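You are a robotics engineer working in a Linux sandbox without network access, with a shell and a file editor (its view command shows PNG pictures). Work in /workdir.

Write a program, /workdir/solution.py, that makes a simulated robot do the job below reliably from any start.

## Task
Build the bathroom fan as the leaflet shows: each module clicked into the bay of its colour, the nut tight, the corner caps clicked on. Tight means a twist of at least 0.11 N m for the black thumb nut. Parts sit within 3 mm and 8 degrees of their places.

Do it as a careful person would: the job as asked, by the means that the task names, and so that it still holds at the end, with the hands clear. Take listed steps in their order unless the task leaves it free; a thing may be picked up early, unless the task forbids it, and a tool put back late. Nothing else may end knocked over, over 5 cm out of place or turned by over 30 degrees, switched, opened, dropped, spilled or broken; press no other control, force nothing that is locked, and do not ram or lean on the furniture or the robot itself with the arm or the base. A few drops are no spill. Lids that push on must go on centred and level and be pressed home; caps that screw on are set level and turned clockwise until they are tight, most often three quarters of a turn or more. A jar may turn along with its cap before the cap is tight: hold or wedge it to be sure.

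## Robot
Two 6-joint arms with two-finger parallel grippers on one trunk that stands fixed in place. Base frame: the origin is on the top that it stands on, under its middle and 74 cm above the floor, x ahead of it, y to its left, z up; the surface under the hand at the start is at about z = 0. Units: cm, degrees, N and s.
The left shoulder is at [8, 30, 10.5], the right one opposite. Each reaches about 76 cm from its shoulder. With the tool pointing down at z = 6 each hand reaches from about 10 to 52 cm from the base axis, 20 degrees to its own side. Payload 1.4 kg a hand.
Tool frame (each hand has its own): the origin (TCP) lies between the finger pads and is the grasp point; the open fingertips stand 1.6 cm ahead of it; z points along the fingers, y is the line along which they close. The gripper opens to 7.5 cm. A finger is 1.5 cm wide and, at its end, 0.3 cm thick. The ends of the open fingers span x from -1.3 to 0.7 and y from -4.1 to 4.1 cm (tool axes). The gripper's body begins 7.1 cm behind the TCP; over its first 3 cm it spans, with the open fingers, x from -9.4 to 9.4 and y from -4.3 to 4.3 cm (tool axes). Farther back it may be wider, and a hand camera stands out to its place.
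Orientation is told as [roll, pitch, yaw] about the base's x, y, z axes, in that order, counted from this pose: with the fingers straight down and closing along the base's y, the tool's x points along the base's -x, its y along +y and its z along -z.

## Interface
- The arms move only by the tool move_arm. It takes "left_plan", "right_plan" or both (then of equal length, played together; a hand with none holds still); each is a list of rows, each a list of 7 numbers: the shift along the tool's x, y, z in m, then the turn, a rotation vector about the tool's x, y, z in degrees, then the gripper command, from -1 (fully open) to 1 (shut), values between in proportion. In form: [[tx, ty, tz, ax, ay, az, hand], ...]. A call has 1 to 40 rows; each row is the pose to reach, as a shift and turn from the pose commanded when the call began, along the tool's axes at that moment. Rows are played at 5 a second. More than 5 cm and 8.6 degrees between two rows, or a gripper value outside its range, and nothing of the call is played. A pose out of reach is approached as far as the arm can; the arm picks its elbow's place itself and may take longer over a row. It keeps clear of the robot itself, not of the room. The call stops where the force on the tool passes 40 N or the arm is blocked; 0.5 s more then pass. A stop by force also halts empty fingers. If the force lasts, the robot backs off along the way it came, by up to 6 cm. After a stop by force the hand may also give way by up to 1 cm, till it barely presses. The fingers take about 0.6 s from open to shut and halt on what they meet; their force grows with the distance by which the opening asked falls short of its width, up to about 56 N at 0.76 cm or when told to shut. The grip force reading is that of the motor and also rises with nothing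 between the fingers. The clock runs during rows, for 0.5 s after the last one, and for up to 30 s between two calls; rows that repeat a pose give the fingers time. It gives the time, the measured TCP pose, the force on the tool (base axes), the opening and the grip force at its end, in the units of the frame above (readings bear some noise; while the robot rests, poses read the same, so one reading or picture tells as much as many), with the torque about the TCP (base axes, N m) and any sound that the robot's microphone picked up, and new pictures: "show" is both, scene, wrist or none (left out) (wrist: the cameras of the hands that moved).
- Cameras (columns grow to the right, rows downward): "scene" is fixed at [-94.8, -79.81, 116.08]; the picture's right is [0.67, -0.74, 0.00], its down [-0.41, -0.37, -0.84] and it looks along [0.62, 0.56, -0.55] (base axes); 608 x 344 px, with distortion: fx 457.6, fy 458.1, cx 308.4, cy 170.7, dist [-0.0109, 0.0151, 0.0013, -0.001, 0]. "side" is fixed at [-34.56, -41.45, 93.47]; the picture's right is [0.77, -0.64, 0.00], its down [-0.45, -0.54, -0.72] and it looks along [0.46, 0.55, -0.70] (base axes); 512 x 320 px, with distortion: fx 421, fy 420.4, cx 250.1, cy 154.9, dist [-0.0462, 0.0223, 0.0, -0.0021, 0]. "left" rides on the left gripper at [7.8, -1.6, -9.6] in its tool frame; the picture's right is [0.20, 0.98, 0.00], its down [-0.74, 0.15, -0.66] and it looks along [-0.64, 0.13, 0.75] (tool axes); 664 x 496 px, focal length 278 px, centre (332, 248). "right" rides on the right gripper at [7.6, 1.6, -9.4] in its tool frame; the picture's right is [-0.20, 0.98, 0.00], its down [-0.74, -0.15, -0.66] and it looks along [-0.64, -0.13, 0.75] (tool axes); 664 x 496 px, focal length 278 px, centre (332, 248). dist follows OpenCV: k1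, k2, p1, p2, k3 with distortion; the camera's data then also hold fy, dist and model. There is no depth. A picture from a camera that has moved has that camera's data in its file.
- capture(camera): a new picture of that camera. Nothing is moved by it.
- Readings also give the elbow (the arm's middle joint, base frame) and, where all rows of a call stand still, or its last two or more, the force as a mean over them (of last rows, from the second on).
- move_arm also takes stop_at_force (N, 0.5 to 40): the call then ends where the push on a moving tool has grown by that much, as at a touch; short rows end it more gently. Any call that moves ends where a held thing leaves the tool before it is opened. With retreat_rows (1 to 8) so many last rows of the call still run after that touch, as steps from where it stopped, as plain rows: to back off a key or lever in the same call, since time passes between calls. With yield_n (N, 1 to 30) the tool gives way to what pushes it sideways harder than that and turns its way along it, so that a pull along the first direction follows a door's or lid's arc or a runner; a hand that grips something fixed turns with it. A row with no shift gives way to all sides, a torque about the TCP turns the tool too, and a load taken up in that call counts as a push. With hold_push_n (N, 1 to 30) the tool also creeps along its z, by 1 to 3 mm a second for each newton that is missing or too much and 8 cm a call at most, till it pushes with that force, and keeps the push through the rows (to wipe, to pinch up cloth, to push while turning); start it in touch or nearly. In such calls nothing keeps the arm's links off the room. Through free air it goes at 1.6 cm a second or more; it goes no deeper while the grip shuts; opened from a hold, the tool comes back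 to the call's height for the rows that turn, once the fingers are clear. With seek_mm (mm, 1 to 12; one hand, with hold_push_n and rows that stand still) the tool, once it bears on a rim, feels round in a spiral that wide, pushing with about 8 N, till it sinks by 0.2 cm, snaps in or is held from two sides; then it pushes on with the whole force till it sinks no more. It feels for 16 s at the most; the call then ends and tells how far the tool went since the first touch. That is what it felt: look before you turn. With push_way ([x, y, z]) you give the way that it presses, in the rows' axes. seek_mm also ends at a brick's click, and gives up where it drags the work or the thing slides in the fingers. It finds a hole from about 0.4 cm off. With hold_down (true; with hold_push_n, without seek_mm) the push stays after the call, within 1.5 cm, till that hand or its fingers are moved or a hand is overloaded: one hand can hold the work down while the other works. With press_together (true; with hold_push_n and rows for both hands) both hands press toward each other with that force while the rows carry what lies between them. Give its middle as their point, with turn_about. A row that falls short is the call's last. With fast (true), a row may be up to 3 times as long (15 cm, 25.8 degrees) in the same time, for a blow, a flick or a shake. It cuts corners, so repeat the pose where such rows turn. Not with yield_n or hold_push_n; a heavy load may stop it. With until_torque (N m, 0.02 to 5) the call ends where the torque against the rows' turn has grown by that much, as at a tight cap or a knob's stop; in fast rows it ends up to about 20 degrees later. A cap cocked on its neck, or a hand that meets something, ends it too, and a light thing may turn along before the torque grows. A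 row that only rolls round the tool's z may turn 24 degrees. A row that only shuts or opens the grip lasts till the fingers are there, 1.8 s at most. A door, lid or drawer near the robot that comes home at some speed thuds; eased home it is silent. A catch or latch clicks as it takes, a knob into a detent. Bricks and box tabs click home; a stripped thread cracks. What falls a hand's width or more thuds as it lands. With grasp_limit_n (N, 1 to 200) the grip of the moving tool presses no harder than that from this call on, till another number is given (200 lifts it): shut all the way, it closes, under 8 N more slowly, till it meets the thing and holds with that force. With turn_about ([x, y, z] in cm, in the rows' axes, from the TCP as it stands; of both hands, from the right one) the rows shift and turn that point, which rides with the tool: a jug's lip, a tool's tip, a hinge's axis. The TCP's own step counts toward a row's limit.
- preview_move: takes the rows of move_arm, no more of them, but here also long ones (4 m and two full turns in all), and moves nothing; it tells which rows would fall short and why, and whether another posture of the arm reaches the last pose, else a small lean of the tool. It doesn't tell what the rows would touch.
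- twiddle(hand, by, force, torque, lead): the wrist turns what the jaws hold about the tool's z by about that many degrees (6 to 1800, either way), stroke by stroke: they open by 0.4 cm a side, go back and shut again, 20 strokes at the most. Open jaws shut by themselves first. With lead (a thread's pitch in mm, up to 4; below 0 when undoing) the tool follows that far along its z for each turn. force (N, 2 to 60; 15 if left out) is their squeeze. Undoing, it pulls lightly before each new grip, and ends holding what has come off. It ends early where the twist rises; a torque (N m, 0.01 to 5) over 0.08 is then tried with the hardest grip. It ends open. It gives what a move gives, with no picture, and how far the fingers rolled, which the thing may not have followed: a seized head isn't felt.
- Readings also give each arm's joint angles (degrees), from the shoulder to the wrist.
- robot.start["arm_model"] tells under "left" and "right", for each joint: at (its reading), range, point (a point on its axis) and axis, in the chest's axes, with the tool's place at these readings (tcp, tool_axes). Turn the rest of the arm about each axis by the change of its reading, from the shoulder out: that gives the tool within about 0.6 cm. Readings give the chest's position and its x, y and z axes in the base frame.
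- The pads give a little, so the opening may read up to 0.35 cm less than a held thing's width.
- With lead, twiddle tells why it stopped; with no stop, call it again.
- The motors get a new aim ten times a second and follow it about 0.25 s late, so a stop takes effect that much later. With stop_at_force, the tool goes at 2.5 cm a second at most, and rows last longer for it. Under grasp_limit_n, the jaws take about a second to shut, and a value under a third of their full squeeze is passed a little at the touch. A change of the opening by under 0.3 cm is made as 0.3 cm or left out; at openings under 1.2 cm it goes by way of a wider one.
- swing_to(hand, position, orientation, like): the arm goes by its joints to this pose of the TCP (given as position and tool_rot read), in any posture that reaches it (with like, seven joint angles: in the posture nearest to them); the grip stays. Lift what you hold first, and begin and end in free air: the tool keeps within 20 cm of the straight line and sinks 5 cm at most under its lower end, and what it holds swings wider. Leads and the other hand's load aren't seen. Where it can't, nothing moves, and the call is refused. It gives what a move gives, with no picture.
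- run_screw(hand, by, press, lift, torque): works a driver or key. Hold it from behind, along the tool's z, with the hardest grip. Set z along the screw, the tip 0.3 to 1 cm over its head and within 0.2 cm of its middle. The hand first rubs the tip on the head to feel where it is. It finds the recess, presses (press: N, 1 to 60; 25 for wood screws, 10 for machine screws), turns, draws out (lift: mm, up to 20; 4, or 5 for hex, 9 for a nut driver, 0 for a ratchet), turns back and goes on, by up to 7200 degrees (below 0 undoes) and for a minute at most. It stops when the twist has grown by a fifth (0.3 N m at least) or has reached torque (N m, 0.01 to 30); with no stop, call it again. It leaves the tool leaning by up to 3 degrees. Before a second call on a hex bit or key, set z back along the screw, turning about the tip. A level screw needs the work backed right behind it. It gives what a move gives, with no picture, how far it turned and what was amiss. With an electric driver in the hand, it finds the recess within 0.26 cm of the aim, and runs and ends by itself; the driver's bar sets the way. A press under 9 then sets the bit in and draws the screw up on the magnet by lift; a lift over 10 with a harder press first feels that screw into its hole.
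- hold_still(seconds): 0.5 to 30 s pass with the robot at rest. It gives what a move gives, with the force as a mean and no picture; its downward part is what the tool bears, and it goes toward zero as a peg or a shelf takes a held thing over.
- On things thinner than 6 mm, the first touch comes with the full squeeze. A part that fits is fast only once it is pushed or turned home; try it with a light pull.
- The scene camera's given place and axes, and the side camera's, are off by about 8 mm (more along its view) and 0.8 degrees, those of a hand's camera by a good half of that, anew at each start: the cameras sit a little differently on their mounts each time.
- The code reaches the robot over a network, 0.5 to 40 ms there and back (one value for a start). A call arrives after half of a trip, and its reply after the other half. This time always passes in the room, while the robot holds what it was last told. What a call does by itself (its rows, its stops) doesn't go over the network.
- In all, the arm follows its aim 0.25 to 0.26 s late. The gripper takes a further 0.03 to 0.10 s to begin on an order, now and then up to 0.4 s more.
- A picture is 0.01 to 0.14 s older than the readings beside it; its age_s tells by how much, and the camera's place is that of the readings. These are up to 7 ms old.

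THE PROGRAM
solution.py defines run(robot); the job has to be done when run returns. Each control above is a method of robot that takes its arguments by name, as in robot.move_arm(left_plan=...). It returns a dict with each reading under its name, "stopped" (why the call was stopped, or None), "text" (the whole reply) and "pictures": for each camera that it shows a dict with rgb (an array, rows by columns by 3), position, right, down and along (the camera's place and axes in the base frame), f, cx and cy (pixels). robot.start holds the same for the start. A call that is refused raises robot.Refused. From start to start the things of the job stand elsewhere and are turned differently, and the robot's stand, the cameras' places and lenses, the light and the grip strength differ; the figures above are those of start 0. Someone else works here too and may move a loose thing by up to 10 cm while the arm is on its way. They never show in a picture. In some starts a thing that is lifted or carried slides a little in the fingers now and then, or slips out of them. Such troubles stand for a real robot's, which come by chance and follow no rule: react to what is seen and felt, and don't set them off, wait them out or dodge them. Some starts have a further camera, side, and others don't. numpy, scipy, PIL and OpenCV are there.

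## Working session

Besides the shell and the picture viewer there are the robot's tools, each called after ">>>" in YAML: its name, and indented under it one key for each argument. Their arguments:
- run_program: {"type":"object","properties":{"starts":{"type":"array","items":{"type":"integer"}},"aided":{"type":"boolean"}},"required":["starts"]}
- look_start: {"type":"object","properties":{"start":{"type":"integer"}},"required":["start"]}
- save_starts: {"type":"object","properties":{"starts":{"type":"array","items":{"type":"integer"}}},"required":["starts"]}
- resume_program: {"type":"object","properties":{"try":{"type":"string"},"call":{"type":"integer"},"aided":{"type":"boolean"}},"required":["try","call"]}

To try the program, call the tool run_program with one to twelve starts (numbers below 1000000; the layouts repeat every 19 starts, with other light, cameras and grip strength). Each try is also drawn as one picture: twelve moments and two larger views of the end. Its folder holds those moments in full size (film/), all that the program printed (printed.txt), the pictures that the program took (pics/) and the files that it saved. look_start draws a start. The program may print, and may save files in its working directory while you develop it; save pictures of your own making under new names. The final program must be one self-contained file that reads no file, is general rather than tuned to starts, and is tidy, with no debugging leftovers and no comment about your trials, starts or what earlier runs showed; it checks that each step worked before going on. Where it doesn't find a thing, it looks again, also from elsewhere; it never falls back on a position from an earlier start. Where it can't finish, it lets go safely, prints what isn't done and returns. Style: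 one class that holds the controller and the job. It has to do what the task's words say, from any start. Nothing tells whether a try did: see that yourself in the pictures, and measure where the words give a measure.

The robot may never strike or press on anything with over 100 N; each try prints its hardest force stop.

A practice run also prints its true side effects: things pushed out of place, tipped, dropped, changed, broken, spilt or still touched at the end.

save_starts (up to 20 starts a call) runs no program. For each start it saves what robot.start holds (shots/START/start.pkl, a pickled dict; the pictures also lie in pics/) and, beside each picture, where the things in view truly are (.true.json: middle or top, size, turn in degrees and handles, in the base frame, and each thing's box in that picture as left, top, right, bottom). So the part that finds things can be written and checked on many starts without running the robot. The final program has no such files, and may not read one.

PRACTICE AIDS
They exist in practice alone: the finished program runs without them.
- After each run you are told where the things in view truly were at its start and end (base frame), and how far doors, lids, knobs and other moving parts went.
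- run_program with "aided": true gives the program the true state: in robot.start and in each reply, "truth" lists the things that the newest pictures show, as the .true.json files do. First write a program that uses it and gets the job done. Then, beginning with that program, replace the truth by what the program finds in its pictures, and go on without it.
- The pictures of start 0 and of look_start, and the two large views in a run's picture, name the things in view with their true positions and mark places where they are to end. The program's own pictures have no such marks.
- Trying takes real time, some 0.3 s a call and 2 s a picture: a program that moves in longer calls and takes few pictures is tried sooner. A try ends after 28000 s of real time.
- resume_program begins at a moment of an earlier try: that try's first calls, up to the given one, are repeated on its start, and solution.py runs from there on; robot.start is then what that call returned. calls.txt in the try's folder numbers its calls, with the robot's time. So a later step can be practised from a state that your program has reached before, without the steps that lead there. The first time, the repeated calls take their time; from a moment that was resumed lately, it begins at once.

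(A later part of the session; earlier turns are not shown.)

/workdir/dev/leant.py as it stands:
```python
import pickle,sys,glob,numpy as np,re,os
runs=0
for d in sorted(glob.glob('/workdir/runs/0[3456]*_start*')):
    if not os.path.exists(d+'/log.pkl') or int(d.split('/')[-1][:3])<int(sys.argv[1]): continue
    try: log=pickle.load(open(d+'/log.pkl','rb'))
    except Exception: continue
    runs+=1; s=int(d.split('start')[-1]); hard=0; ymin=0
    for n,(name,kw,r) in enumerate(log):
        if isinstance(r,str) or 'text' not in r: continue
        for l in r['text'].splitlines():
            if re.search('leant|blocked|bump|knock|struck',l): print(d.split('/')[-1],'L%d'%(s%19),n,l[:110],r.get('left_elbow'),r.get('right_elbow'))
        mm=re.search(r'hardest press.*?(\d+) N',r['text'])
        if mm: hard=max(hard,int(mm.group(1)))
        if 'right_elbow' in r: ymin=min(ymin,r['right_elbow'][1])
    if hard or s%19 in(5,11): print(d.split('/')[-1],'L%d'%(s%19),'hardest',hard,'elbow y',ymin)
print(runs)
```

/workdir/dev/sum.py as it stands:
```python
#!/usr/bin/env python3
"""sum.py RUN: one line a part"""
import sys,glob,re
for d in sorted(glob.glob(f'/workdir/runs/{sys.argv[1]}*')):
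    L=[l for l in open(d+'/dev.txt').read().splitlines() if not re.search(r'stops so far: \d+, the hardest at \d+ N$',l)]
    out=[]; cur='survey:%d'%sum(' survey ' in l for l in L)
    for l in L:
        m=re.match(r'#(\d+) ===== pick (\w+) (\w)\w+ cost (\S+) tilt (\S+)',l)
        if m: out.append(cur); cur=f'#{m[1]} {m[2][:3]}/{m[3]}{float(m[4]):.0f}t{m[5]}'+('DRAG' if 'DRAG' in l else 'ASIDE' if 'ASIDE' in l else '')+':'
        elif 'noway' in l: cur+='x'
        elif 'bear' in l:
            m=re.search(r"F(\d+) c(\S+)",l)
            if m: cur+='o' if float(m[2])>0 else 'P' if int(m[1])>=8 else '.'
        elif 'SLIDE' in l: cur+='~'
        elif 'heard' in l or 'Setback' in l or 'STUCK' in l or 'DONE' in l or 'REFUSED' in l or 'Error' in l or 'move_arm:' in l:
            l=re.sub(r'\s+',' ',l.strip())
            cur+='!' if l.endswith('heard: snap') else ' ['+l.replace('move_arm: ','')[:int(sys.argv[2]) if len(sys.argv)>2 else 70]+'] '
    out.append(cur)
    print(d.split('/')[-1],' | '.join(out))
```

```bash
cd /workdir; python3 dev/sum.py 056 150 | head -80; grep -n "DARE\|survey" runs/056_start260/dev.txt | head -40
```

```text
056_start200 survey:22 | #67 mot/l4t10:..P | #90 imp/l0t0:....P | #112 nut/l0t0:..oP | #439 blu/l0t0:...PP!P | #461 bla/l0t0:..P!P | #483 ora/l2t0:..P!P | #506 gre/l2t0:..PP!P | #531 gri/l6t0:.o.P | #552 cap/l3t0:..!P | #571 cap/l5t15:.o.!P | #590 cap/l7t30:.o!P | #611 cap/l4t0:.o.!P [DONE t=1252] 
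056_start241 survey:17 | #50 mot/l4t10:..P | #72 imp/l1t0:....P | #94 nut/l0t0:..ooP | #422 blu/l0t0:...PP!P | #445 bla/l1t0:..P!P | #467 ora/l1t0:...P!P | #489 gre/l1t0: [Setback: the green part has moved]  | #492 gre/l1t0:...PP!P | #516 gri/l0t0:.o.P | #538 cap/l4t5:..!P | #560 cap/l3t0:...!P | #581 cap/l3t5:..!P | #600 cap/l8t35: [Setback: the cap part has moved]  | #603 cap/l8t35:..!P [DONE t=1189] 
056_start244 survey:11 | #34 mot/l4t10:..P | #55 imp/l0t0:....P | #76 nut/l0t0:..oP | #405 blu/l1t0:...PP!P | #429 bla/l3t5:...P!P | #451 ora/l1t0:...P!P | #476 gre/l7t10:...P!P | #502 gri/l1t5:..P | #523 cap/l4t5:...!P | #544 cap/l4t5:...!P | #565 cap/l8t20:..!P | #583 cap/l3t5:...!P [DONE t=1126] 
056_start245 survey:11 | #30 mot/l5t10:.o.P | #51 imp/l3t0:....P | #71 nut/l1t0:..P | #400 blu/l4t0:..o.PP!Pxxx | #428 bla/l15t16DRAG: | #446 bla/l3t10:..o.P!P | #469 ora/l1t0:...P!P | #492 gre/l2t5:..oP!P | #516 gri/l1t0:.o.P | #537 cap/l8t0:.oo..!P | #560 cap/l5t0:.o..!P | #582 cap/l3t5:...!P | #601 cap/l4t0:...!P [DONE t=1218] 
056_start246 survey:14 | #48 mot/l5t10:..P | #68 imp/l0t0:....P | #89 nut/l3t0:..P | #416 blu/l1t0:...PPPPP!P | #447 bla/l2t0:...PPPP! | #472 ora/l1t0:..oo.oo.oo.oo.o.P!P | #521 gre/l1t0:..PPPP! | #547 gri/l0t0:.oo.P | #570 cap/l3t0:..!. | #589 cap/l3t5:.o.!P | #608 cap/l4t0:.o.!P | #629 cap/l5t10:..!P [DONE t=1343] 
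056_start247 survey:35 | #104 mot/l3t10:..P | #124 imp/l0t0:.o...P | #147 nut/l0t0:..ooP | #476 blu/l4t15:...PPPPPPPPPPPP!P | #522 bla/l1t0:..oP!P | #545 ora/l1t0:...P!P | #568 gre/l1t0:..PP!P | #591 gri/l0t0:.o.P | #612 cap/l3t0:.oo.!P | #633 cap/l3t0:..!P | #651 cap/l3t5:..!P | #670 cap/l3t0:..!P [DONE t=1389] 
056_start260 survey:36 | #93 mot/l2t10:..P | #116 imp/l1t0:....P | #140 nut/l0t0:..oP | #468 blu/l0t0:..o.PP!P | #492 bla/l1t0:...P!P | #515 ora/l1t0:...P!P | #537 gre/l1t0: [Setback: the green part has moved]  | #540 gre/l1t0:..oPP!P | #563 gri/l1t0:.o.P | #583 cap/l4t5:.oo..!P | #604 cap/l3t0:...!P | #623 cap/l9t35:..!P | #643 cap/l7t30: [Setback: the cap part isn't where it was]  | #664 cap/l3t0:.o.!P [DONE t=1415] 
056_start275 survey:12 | #37 mot/r3t15:.o.P | #61 imp/r10t40:....P | #83 nut/r8t22DRAG: | #102 nut/r2t5:..P | #429 blu/r2t0:..oo.oPP!P | #461 bla/r3t15:..o.P!P | #483 ora/r1t0:..PP!P | #506 gre/r2t5:..P!P | #530 gri/r0t0:.o.P | #549 cap/r4t5:..!P | #567 cap/r3t0:.o.!P | #586 cap/r4t0:.o.!. | #605 cap/r3t0:.o.!P [DONE t=1214] 
056_start277 survey:19 [#1 swing_to: heard: thud]  | #34 mot/l5t10:..P | #54 imp/l4t5:...P | #73 nut/l2t0:..P | #416 blu/r2t5:...PPPPP!P | #449 bla/r5t25:...P!P | #471 ora/r7t30:..P!P | #494 gre/l5t20:...PP!P | #519 gri/r6t35: [Setback: the grille part has moved]  | #524 gri/r11t40:..P | #546 cap/r8t35:!. [#564 right hand out of reach, approached as far as the arm can: row 1 (row 1: the arm can't take that pose from this posture; short by 0.0 cm and 3.0 ]  | #566 cap/r6t20:.!P | #584 cap/r4t5:..!P | #602 cap/r5t15:..P!P [DONE t=1203] 
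056_start290 survey:21 | #32 mot/l2t10:..P | #51 imp/l5t30:...P | #71 nut/l1t0:..P | #398 blu/l1t0:...PP!P | #421 bla/l11t15:..P!P | #445 ora/l9t35:..P!P | #467 gre/l4t15:..oPP!P | #516 gri/r8t30:..P | #538 cap/r8t35:..!P [#557 right hand out of reach, approached as far as the arm can: row 1 (row 1: the arm can't take that pose from this posture; short by 0.0 cm and 3.0 ]  | #559 cap/r8t15:..!P | #582 cap/r6t10:.!P | #601 cap/l7t25:.!P [DONE t=1193] 
056_start296 survey:89 [#1 swing_to: heard: thud]  [#103 stopped in row 11 (right hand): the force on the tool passed its limit at 40 N (the readings are from after the stop); the commanded pose is now ]  [Setback: the arm was stopped on its way]  [#142 stopped in row 4 (right hand): the force on the tool passed its limit at 40 N (the readings are from after the stop); the commanded pose is now t]  [Setback: the arm was stopped on its way]  [#230 stopped in row 12 (right hand): the force on the tool passed its limit at 40 N (the readings are from after the stop); the commanded pose is now ]  [Setback: the arm was stopped on its way]  | #247 mot/l3t10:..P | #268 imp/l2t10:...P | #290 nut/l1t5:.~.o.P | #620 blu/r2t5:..PP!P | #647 bla/r7t25:...P!P | #670 ora/r7t30:..PP!P | #696 gre/l4t20:..PP!P | #723 gri/r7t35:..P | #747 cap/r8t35:..!P [#769 right hand out of reach, approached as far as the arm can: row 1 (row 1: the arm can't take that pose from this posture; short by 0.0 cm and 4.0 ]  | #771 cap/r6t20: [Setback: the cap part isn't where it was]  | #783 cap/l4t5:..P!P | #808 cap/l4t5: [Setback: the cap part isn't where it was]  | #814 cap/l4t5:.!P | #836 cap/l6t25:!. [DONE t=1934] 
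056_start315 survey:19 [#1 swing_to: heard: thud]  | #33 mot/l3t10:..P | #51 imp/l2t10:...P | #71 nut/l1t5:..P | #415 blu/r5t5:..PP!P | #437 bla/r5t25: [Setback: the black part isn't where it was]  | #443 bla/r5t25:..PP!P | #467 ora/r7t30:..PP!P | #493 gre/l5t25:...PP!P | #520 gri/r6t35:.oP | #545 cap/r8t35:..!P | #565 cap/r6t20:..!P | #584 cap/r4t5:...!P | #603 cap/r5t15:..!P [DONE t=1204] 
1:    DARE left wary -11.9 at [34. 47. 24.] end 3.3 elbow -3.2
2:    DARE right wary -6.0 at [ 39. -22.  13.] end 3.5 elbow 3.7
3:    DARE left wary -10.6 at [32. 40. 35.] end -4.0 elbow 4.7
5:#10 survey left [-13.  -3.  72.  83.  -4.  59.] cam [27. 13. 36.] miss ['motor', 'impeller', 'nut', 'blue', 'black', 'orange', 'green', 'grille', 'cap', 'cap', 'cap', 'cap']
37:#13 survey left [-66. -28. 112.  82.  24.   6.] cam [ 9. 25. 24.] miss ['motor', 'impeller', 'nut', 'blue', 'black', 'orange', 'green', 'grille', 'cap', 'cap', 'cap', 'cap']
110:#15 survey left [ 32. -15.  96.  81. -17. -56.] cam [16. 44. 26.] miss ['motor', 'impeller', 'nut', 'blue', 'black', 'green', 'grille', 'cap', 'cap']
140:    DARE left wary 0.1 at [27. 26. 29.] end 4.0 elbow 0.1
142:#18 survey left [-66. -37.  92.  82.  20. -88.] cam [22. 28. 41.] miss ['motor', 'impeller', 'nut', 'blue', 'black', 'green', 'cap', 'cap']
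177:#20 survey left [-62.  -6.  90.  82.  16. -97.] cam [30. 14. 33.] miss ['motor', 'impeller', 'nut', 'blue', 'black', 'green', 'cap', 'cap']
233:#22 survey left [-10. -11. 114.  83. -17. -84.] cam [24. 36. 18.] miss ['motor', 'impeller', 'nut', 'black', 'green', 'cap', 'cap']
273:#24 survey left [ 48. -29. 101.  81. -24. -64.] cam [10. 44. 27.] miss ['motor', 'impeller', 'black', 'green', 'cap', 'cap']
282:#29 survey right [ 29.  23.  87.  67. -12.   7.] cam [ 29. -19.  17.] miss ['motor', 'impeller', 'black', 'green', 'cap', 'cap']
334:#31 survey right [ 48.   8. 108.  56.  10.  17.] cam [ 20. -15.  15.] miss ['motor', 'impeller', 'black', 'green', 'cap']
364:#35 survey left [13. 22. 86. 63. -4. -5.] cam [33. 35. 16.] miss ['motor', 'impeller', 'black']
377:    DARE right wary -1.8 at [ 35. -37.  10.] end -1.8 elbow 4.5
378:#39 survey right [  5.   8. 100.  66. -24.  48.] cam [ 30. -38.  23.] miss ['motor', 'impeller', 'black']
385:    DARE right wary -1.7 at [ 35. -37.  10.] end 11.9 elbow 5.1
386:#42 survey right [ 72.  35.  56.  58.  11. 105.] cam [32. 15. 24.] miss ['motor', 'impeller', 'black']
393:#47 survey left [ 51.  11.  94.  41.  17. -35.] cam [20. 59. 18.] miss ['motor', 'impeller', 'black']
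398:#50 survey left [ 96. -22. 108.  81.  14.  61.] cam [13. 48. 24.] miss ['motor', 'black']
408:    DARE left wary 0.3 at [22. 29. 18.] end 2.7 elbow 0.3
409:#55 survey left [-99. -28. 112.  83. -11. -66.] cam [12. 18. 24.] miss ['motor', 'black']
461:    DARE left wary -0.4 at [26. 30. 31.] end 6.5 elbow -0.4
462:    DARE right wary -2.9 at [ 38. -39.  10.] end -2.9 elbow 4.1
463:#61 survey right [-12.   9.  99.  57.  -7.   2.] cam [ 29. -34.  18.] miss ['motor', 'black']
464:    DARE right wary -2.9 at [ 38. -39.  10.] end 6.5 elbow 3.9
465:#63 survey right [ 50.  31.  57.  66. -17. -68.] cam [28. 10. 23.] miss ['motor', 'black']
478:#65 survey right [  4.  27.  57.  80.   5. -41.] cam [ 40. -18.  28.] miss ['motor', 'black']
485:#69 survey left [  9.  -1. 109.  70. -14.  75.] cam [34. 21. 23.] miss ['motor', 'black']
510:#71 survey left [ 13. -11. 101.  82.   8.  55.] cam [26. 25. 25.] miss ['motor']
529:#73 survey left [-3. 14. 70. 82.  2. 15.] cam [31. 24. 27.] miss ['motor']
533:#75 survey left [-83.  16.  62.  80. -23. 103.] cam [ -3. -12.  39.] miss ['motor']
534:#78 survey left [91.  8. 78. 82. 20. 70.] cam [13. 63. 25.] miss ['motor']
541:#80 survey left [80. 14. 74. 82. -8. 35.] cam [19. 55. 27.] miss ['motor']
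554:#83 survey left [-71.  32.  59.  59. -19.  58.] cam [  7. -14.  26.] miss ['motor']
558:#86 survey left [-82.  -9.  99.  82. -22. -64.] cam [14. 13. 23.] miss ['motor']
565:#89 survey left [-31.  13.  72.  65.  19.   4.] cam [31. 15. 24.] miss ['motor']
566:#91 survey left [-92.  26.  56.  61.  -4. -20.] cam [ 5. -7. 23.] miss ['motor']
567:#93 survey left [ 43. -22. 108.  82.  -2. -87.] cam [10. 50. 27.] miss ['motor']
938:    DARE left wary -0.5 at [20. 25. 16.] end 3.0 elbow -0.5
```

```bash
cd /workdir; python3 dev/leant.py 56; ls runs/056_start260 runs/056_start260/film; wc -l src/*.py
```

```text
056_start277 L11 hardest 0 elbow y -32.01
056_start290 L5 hardest 0 elbow y -35.3
056_start296 L11 hardest 0 elbow y -37.4
056_start315 L11 hardest 0 elbow y -34.42
12
runs/056_start260:
calls.txt
dev.txt
film
film.png
log.pkl
pics
printed.txt
solution.py
state.pkl

runs/056_start260/film:
00_0s.png
01_38s.png
02_94s.png
03_139s.png
04_229s.png
05_328s.png
06_505s.png
07_690s.png
08_854s.png
09_1002s.png
10_1237s.png
11_1415s.png
   217 src/a_head.py
    11 src/a_init.py
   386 src/b_arm.py
   441 src/c_see.py
    89 src/d_chart.py
   290 src/e_find.py
   558 src/f_job.py
     3 src/g_run.py
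  1995 total
```

```bash
cd /workdir; cat src/e_find.py
```

```text
    # ------------------------------------------------------------------ choosing views

    def lookouts(self, arm, count=24000):
        """A wide choice of postures to take pictures from."""
        low, high = [-140, 14, 7, -12, -25, -110], [140, 54, 36, 35, 25, 110]
        bearing, out, up, tilt, lean, roll = np.random.default_rng(0).uniform(low, high, (count, 6)).T
        bends = np.tile(self.in_plane(arm, *(values[:count // 24] for values in (out, up, tilt))), (24, 1))
        postures = np.c_[bearing, bends, lean, roll]
        return postures[self.leeway(arm, postures) > 4]

    def in_free_view(self, arm, postures, points):
        """For each posture, which of the points the camera sees past the open hand, and from how far."""
        tool = self.tool(arm, postures)
        eye = (tool @ self.true_mount(arm))[:, None, :3, 3]
        rays = np.float32(points - eye) @ np.float32(tool[:, :3, :3])
        ahead, aside = (np.degrees(np.arctan2(sign * rays[..., k], rays[..., 2])) for k, sign in ((0, -1), (1, arm.side)))
        free = (ahead > 4) & (aside > -38) & (aside < 42) & ((ahead < 33) | (ahead < 50) & (np.abs(aside - 8) < 14))
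        distance = np.linalg.norm(rays, axis=-1)
        return free & (eye[..., 2] - points[..., 2] > 0.55 * distance), distance

    def vagueness(self, arm):
        """How far the hand may be from where it is believed to be."""
        return 2.0 / (1 + sum(sighting.view.arm is arm for sighting in self.sightings))

    def safest(self, arm, postures, daring=12):
        """Those of the postures, not looked from before, that keep clear of all, or else reach least into the unknown."""
        for survey in self.surveys:
            if survey.arm is arm and survey.spent:
                postures = postures[np.abs(postures - survey.posture).max(1) > 12]
        if not len(postures):
            return postures
        room = self.clearance(arm, postures, FULL_OPENING)
        wary = np.where((room.all > 2 + self.vagueness(arm)) & (room.elbow > 1), room.wary, -np.inf)
        return postures[wary > min(1.5, max(np.sort(wary)[-12:][0], -daring))]

    def view_from(self, arm, postures):
        """Takes a picture from the first of the postures that the arm can get to and back from; None if there is none."""
        self.engage(arm)
        self.reset_opening(arm, FULL_OPENING)
        for posture in postures[:8]:
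            reply = self.route(arm, posture, arm.parked) and self.travel(arm, posture, look=True)
            if reply:
                return self.view_of(arm, reply)
        return None

    def facing(self, arm, point, nearest, farthest, daring=12):
        """Safe postures from which the camera sees a point from so far, past what stands on the table."""
        free, distance = self.in_free_view(arm, arm.lookouts, point[None])
        postures = arm.lookouts[(free & (distance > nearest) & (distance < farthest))[:, 0]][:900]
        eyes = (self.tool(arm, postures) @ self.true_mount(arm))[:, None, :3, 3]
        lines = point + (eyes - point) * np.linspace(0.25, 0.9, 10)[:, None]
        trunk = np.array([(*arm.base[:2, 3], 0, 0, 0, 4.6, 30.0)])
        return self.safest(arm, postures[self.block_distance(np.vstack([self.obstacles(), trunk]), lines).min(1) > 1.5], daring)

    def arms_near(self, point):
        """The arms, the one that is handier for that point first."""
        return sorted(self.arms, key=lambda arm: max(np.linalg.norm(arm.base[:2, 3] - point[:2]), 42) - 6 * (arm is self.worker))

    def explore(self):
        """Takes the picture that shows most of what is still worth a look; None if nothing is."""
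        from_table = cv2.distanceTransform(np.uint8(~self.table), cv2.DIST_L2, 3)
        worth = self.curiosity * np.where(self.table, 0.1, np.exp(-from_table / 8))
        if self.housing.pose is not None:
            worth *= np.exp(-np.linalg.norm(CHART - self.housing.pose[:2, 3], axis=2) / 40)
        points = np.dstack([CHART, 0 * worth])
        worth = cv2.blur(worth * (self.block_distance(self.obstacles(), points) > 0), (3, 3))[1::3, 1::3]
        points, worth = points[1::3, 1::3][worth > 1e-3], worth[worth > 1e-3]
        options = []
        for arm in self.arms:
            postures = self.safest(arm, arm.lookouts[len(self.surveys) % 7::7])
            free, distance = self.in_free_view(arm, postures, points)
            gains = (free & (distance < 44)) @ worth * (1 if arm is self.worker else 0.25)
            gains /= 1 + np.abs(postures - arm.posture).max(1, initial=0) / 300
            options.append((gains.max(initial=0), arm, postures[np.argsort(-gains)]))
        for gain, arm, postures in sorted(options, key=lambda option: -option[0]):
            view = self.view_from(arm, postures) if gain > 0.03 else None
            if view:
                return view
        return None

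    def take_in(self, view):
        """Charts what a view shows, and looks for the parts in it."""
        self.chart(view)
        free, distance = self.in_free_view(view.arm, view.posture[None], np.dstack([CHART, 0 * self.table]).reshape(-1, 3))
        near = (distance < 48).reshape(self.table.shape)
        self.curiosity[near & free.reshape(near.shape)] *= 0.3
        self.curiosity[near & (self.overhead(view, view.table, 0, 4) > 0.7)] *= 0.2
        if self.sightings:
            self.notice(view)

    # ------------------------------------------------------------------ finding the housing

    def spot_bays(self, view, heights=(-3.0, 0.0, 3.0)):
        """The likeliest poses of the housing, judged by the colours of its bays."""
        found = []
        for height in heights:
            image = cv2.blur(self.overhead(view, view.rgb, PLATE + height, 2), (2, 2))
            colours = image / (cv2.dilate(image, np.ones((9, 9))) + 10)
            likeness = {name: np.maximum(1 - np.linalg.norm(colours - np.float32(colour), axis=2) / 0.5, 0)
                        * (0.3 if name == "black" else 1) * image.any(2) for name, colour in BAY_COLOURS.items()}
            for yaw in range(0, 360, 6):
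                places = carried(turn("z", yaw), np.array([[*BAYS[name], 0] for name in likeness]))[:, :2]
                score = sum(np.roll(layer, -np.round(place / (2 * CELL)).astype(int), (0, 1))
                            for layer, place in zip(likeness.values(), places))
                best = np.array(np.unravel_index(np.argmax(score), score.shape))
                found.append((score.max(), shift(*(MAP_CORNER + (best - 0.5) * 2 * CELL), height) @ turn("z", yaw)))
        return sorted(found, key=lambda entry: -entry[0])[:3]

    def find_housing(self, views):
        """Goes to look where these views suggest the housing, then all over, till a hand's camera has it."""
        hints = sorted((self.spot_bays(view, [0.0])[0] for view in views), key=lambda hint: -hint[0])
        places = [pose[:3, 3] + [0, 0, PLATE] for score, pose in hints[:2] if score > 0.9]
        for attempt in range(24):
            view = None
            if attempt < 2 * len(places):
                place = places[attempt // 2]
                arm = self.arms_near(place)[0]
                postures = self.facing(arm, place, 22, 36)
                view = self.view_from(arm, postures[np.argsort(np.abs(postures - arm.posture).max(1))])
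            view = view or self.explore()
            if view is None:
                break
            self.measure_fingers(view)
            found = self.sight_housing(view)
            self.take_in(view)
            if found:
                return
        raise self.Stuck("the housing wasn't found")

    def learn_arm(self, arm):
        """Views the housing from the postures that tell the most about the arm's errors, unless these are known."""
        for attempt in range(14):
            if arm.known or arm.sights + attempt / 3 >= 8:
                break
            self.engage(arm)
            postures, worth = self.facing(arm, self.housing.pose[:3, 3] + [0, 0, PLATE + 1], 14, 34)[:200], []
            for posture in postures:
                view = self.placed(Record(arm=arm, posture=posture))
                noise = self.sensitivity(view, self.mark().pose[:3, 3])[1] + np.diag([0.03] * 3 + [0.15] * 3) ** 2
                worth.append(np.linalg.slogdet(self.doubt_about_mark(view) + noise)[1] - np.linalg.slogdet(noise)[1]
                             - np.abs(posture - arm.posture).max() / 100)
            view = self.view_from(arm, postures[np.argsort(worth)[::-1]])
            if view is None:
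                break
            self.measure_fingers(view)
            self.sight_housing(view)
            self.take_in(view)
        arm.known = True

    # ------------------------------------------------------------------ finding the parts

    def spot_parts(self, view, kinds):
        """Leads to loose parts: patches of a part's colours and size that have bare table around them."""
        if view.table_tint is None:
            return []
        bright, green, warm = np.moveaxis(view.tints - view.table_tint, 2, 0)
        plain = (green < -0.05) & (np.abs(warm) < 0.12)
        colours = {"blue": (warm < -0.25) & (green < 0.1), "green": (green > 0.2) & (np.abs(warm) < 0.15), "orange": warm > 0.25,
                   "black": plain & (bright < -0.55), "grey": plain & (bright > -1.2), "white": plain & (bright > 0)}
        leads, eye, off_table = [], view.camera[:3, 3], view.clear & (view.table == 0)
        for kind in kinds:
            names, core, rim = LOOKS[kind]
            step, height = 1 + (core > 1.5), 0.55 * KINDS[kind].top
            alike = [colours[name] & off_table for name in names.split()]
            layers = self.overhead(view, np.float32(np.dstack([view.clear, np.any(alike, 0), alike[0], view.table])), height, step)
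            inner, middle, outer = (cv2.filter2D(layers, -1, np.float32(disc(radius / CELL / step))) * (CELL * step) ** 2 / np.pi
                                    for radius in (core, rim, rim + 1))
            inner, ring = inner / np.maximum(inner[..., :1], 0.8 * core ** 2), (outer - middle) / np.maximum((outer - middle)[..., :1], 1.4 * rim)
            score = inner[..., 1] * np.minimum(middle[..., 2] / 0.3, 1) - ring[..., 1] - np.maximum(0.6 - ring[..., 3], 0) * (core < 5)
            score = cv2.GaussianBlur(score, (0, 0), 0.3 * core / CELL / step)
            for cell in np.argwhere((score > 0.3) & (score == cv2.dilate(score, disc(rim / CELL / step)))):
                point = np.r_[MAP_CORNER + cell * CELL * step, height]
                sight_line = point + (eye - point) * np.linspace(0, 0.9, 40)[:, None]
                if np.linalg.norm(eye - point) < min(55, 2.6 * eye[2]) and self.block_distance(self.obstacles(), sight_line).min() > 0:
                    leads.append(Record(kind=kind, pose=shift(*point[:2]), score=score[tuple(cell)], visits=0, fitted=False))
        return sorted(leads, key=lambda lead: -lead.score)

    def sight_part(self, view, part, slack, yaws=(0,)):
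        """Looks for a loose part within about so far of its pose, turned by these yaws; gives the fit or None."""
        slope, play = self.sensitivity(view, part.pose[:3, 3])
        doubt = np.diag(slope @ self.covariance @ slope.T + play)
        doubt = np.diag(np.r_[slack ** 2, slack ** 2, doubt[2:5], min(12 * slack, 12) ** 2])
        standing = shift(z=-part.pose[2, 3]) @ upright(part.pose)
        guises = [part, Record(kind="black in shadow", fitted=False)] if part.kind == "black" else [part]
        fits = [self.match(view, guise, standing @ turn("z", yaw), doubt) for guise in guises for yaw in yaws]
        fit = max((fit for fit in fits if fit and slant(fit.pose) < 11), key=lambda fit: fit.quality, default=None)
        if fit and part.kind == "motor":
            fit = self.match(view, part, self.turned_to_lugs(view, fit.pose), doubt * np.diag([0.1, 0.1, 1, 1, 1, 0.1]))
        return fit if fit and fit.quality > 0.6 else None

    def sight_toppled(self, view, lead):
        """Looks for the motor lying on its side, with its shaft at the end where less of the table shows."""
        def merit(fit):
            shaft = carried(fit.pose, line([2.5, 0, 2.06], [4.6, 0, 2.06], 8)[:, :3])
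            return fit.quality - 0.3 * self.sample(view.table, self.pixels(view, shaft)).mean()

        guise = Record(kind="toppled motor", pose=lead.pose, fitted=False)
        return max(filter(None, (self.sight_part(view, guise, 0.9, [yaw]) for yaw in range(0, 360, 30))), key=merit, default=None)

    def place_part(self, part, fit):
        self.calibrate(fit, part)
        self.placed(fit.view)
        if fit.kind == "toppled motor":
            part.kind = fit.kind

    def missing(self, kind):
        return [part for part in self.parts if part.kind == kind and part.pose is None]

    def is_bare(self, view, pose):
        """Whether a view shows nothing but table around a place."""
        around = np.vstack([arc([0, 0, 0.7], radius, 10)[:, :3] for radius in (0.4, 0.8, 1 + self.vagueness(view.arm))])
        pixels = self.pixels(view, carried(pose, around))
        return self.in_frame(view, pixels).all() and self.sample(view.table, pixels).min() > 0.9

    def is_taken(self, pose):
        """Whether something known stands at a place."""
        return self.block_distance(self.obstacles(), pose[None, :3, 3])[0] < 0.3

    @staticmethod
    def is_sure(lead, fit):
        """Whether a fit is near, whole and good enough to take a lead for the part."""
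        large, distance = KINDS[lead.kind].top > 2, np.linalg.norm(fit.pose[:3, 3] - fit.view.camera[:3, 3])
        needed = 0.67 if lead.kind == "motor" else 0.75 if large or distance < 27 else 0.83
        return (distance < (42 if large else 36) and fit.quality > needed and (fit.share > 0.7 or fit.count > 100)
                and (lead.score > (0.35 if large else 0.55) or lead.visits > 0))

    def notice(self, view):
        """Forgets the parts whose places are bare, and follows up what looks like a missing one."""
        for part in self.parts:
            if part.pose is not None and not part.fitted and self.is_bare(view, part.pose):
                self.lose(part, part.pose)
        for lead in self.spot_parts(view, [kind for kind in KINDS if self.missing(kind)]):
            if not self.missing(lead.kind) or self.is_taken(lead.pose):
                continue
            fit = self.sight_part(view, lead, 0.9, np.arange(0, 360 / KINDS[lead.kind].folds, 90 if lead.kind == "motor" else 30))
            if fit is None and lead.kind == "motor" and self.parts[0].tried:
                fit = self.sight_toppled(view, lead)
            if fit is None:
                continue
            lead.pose = shift(*fit.pose[:2, 3])
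            twins = [old for old in self.leads if old.kind == lead.kind and np.linalg.norm(old.pose - lead.pose) < 2]
            lead.visits = max((old.visits for old in twins), default=0)
            if self.is_sure(lead, fit):
                self.place_part(self.missing(lead.kind)[0], fit)
            else:
                lead.score *= fit.quality
                self.leads = [old for old in self.leads if not any(old is twin for twin in twins)] + [lead]
        self.leads = [lead for lead in self.leads if not self.is_taken(lead.pose) and not self.is_bare(view, lead.pose)]

    def lose(self, part, last_pose):
        """Gives a part up as missing, and has the search begin around where it was."""
        part.pose, part.sighting, part.kind = None, None, part.kind.split()[-1]
        self.curiosity += 0.2 + 30 * np.exp(-(np.linalg.norm(CHART - last_pose[:2, 3], axis=2) / 12) ** 2)

    def follow_lead(self, kinds, least, daring):
        """Takes a close picture of the best lead to one of these kinds that scores so much; None if there is none."""
        for lead in sorted(self.leads, key=lambda lead: -lead.score / 2 ** lead.visits):
            if lead.kind in kinds and lead.score / 2 ** lead.visits > least:
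                lead.visits += 1
                point = lead.pose[:3, 3] + [0, 0, 1]
                for arm in self.arms_near(point):
                    postures = self.facing(arm, point, *((22, 34) if lead.kind == "grille" else (14, 24)), daring)
                    view = self.view_from(arm, postures[np.argsort(np.abs(postures - arm.posture).max(1))])
                    if view:
                        return view
        return None

    def locate(self, parts, patience, daring=3):
        """Looks around, in at most so many pictures, till these parts are found; tells whether they are."""
        for count in range(patience):
            kinds = {part.kind for part in parts if part.pose is None}
            view = kinds and (self.follow_lead(kinds, 0.15 if count % 3 == 2 else 0.35, daring) or self.explore()
                              or self.follow_lead(kinds, 0.04, daring))
            if not view:
                break
            self.take_in(view)
        return all(part.pose is not None for part in parts)

    def insist_on(self, part):
        """Finds a part; if it isn't found at once, doubts all that was found before and searches the whole table anew."""
        if self.locate([part], 30):
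            return
        self.curiosity, self.leads = self.curiosity + 1, []
        for survey in self.surveys:
            survey.spent = False
        for other in self.parts:
            if other.pose is not None and not other.fitted and other.kind not in ("motor", "impeller", "grille"):
                self.lose(other, other.pose)
        if not self.locate([part], 50, daring=10):
            raise self.Stuck(f"the {part.kind} part wasn't found")
```

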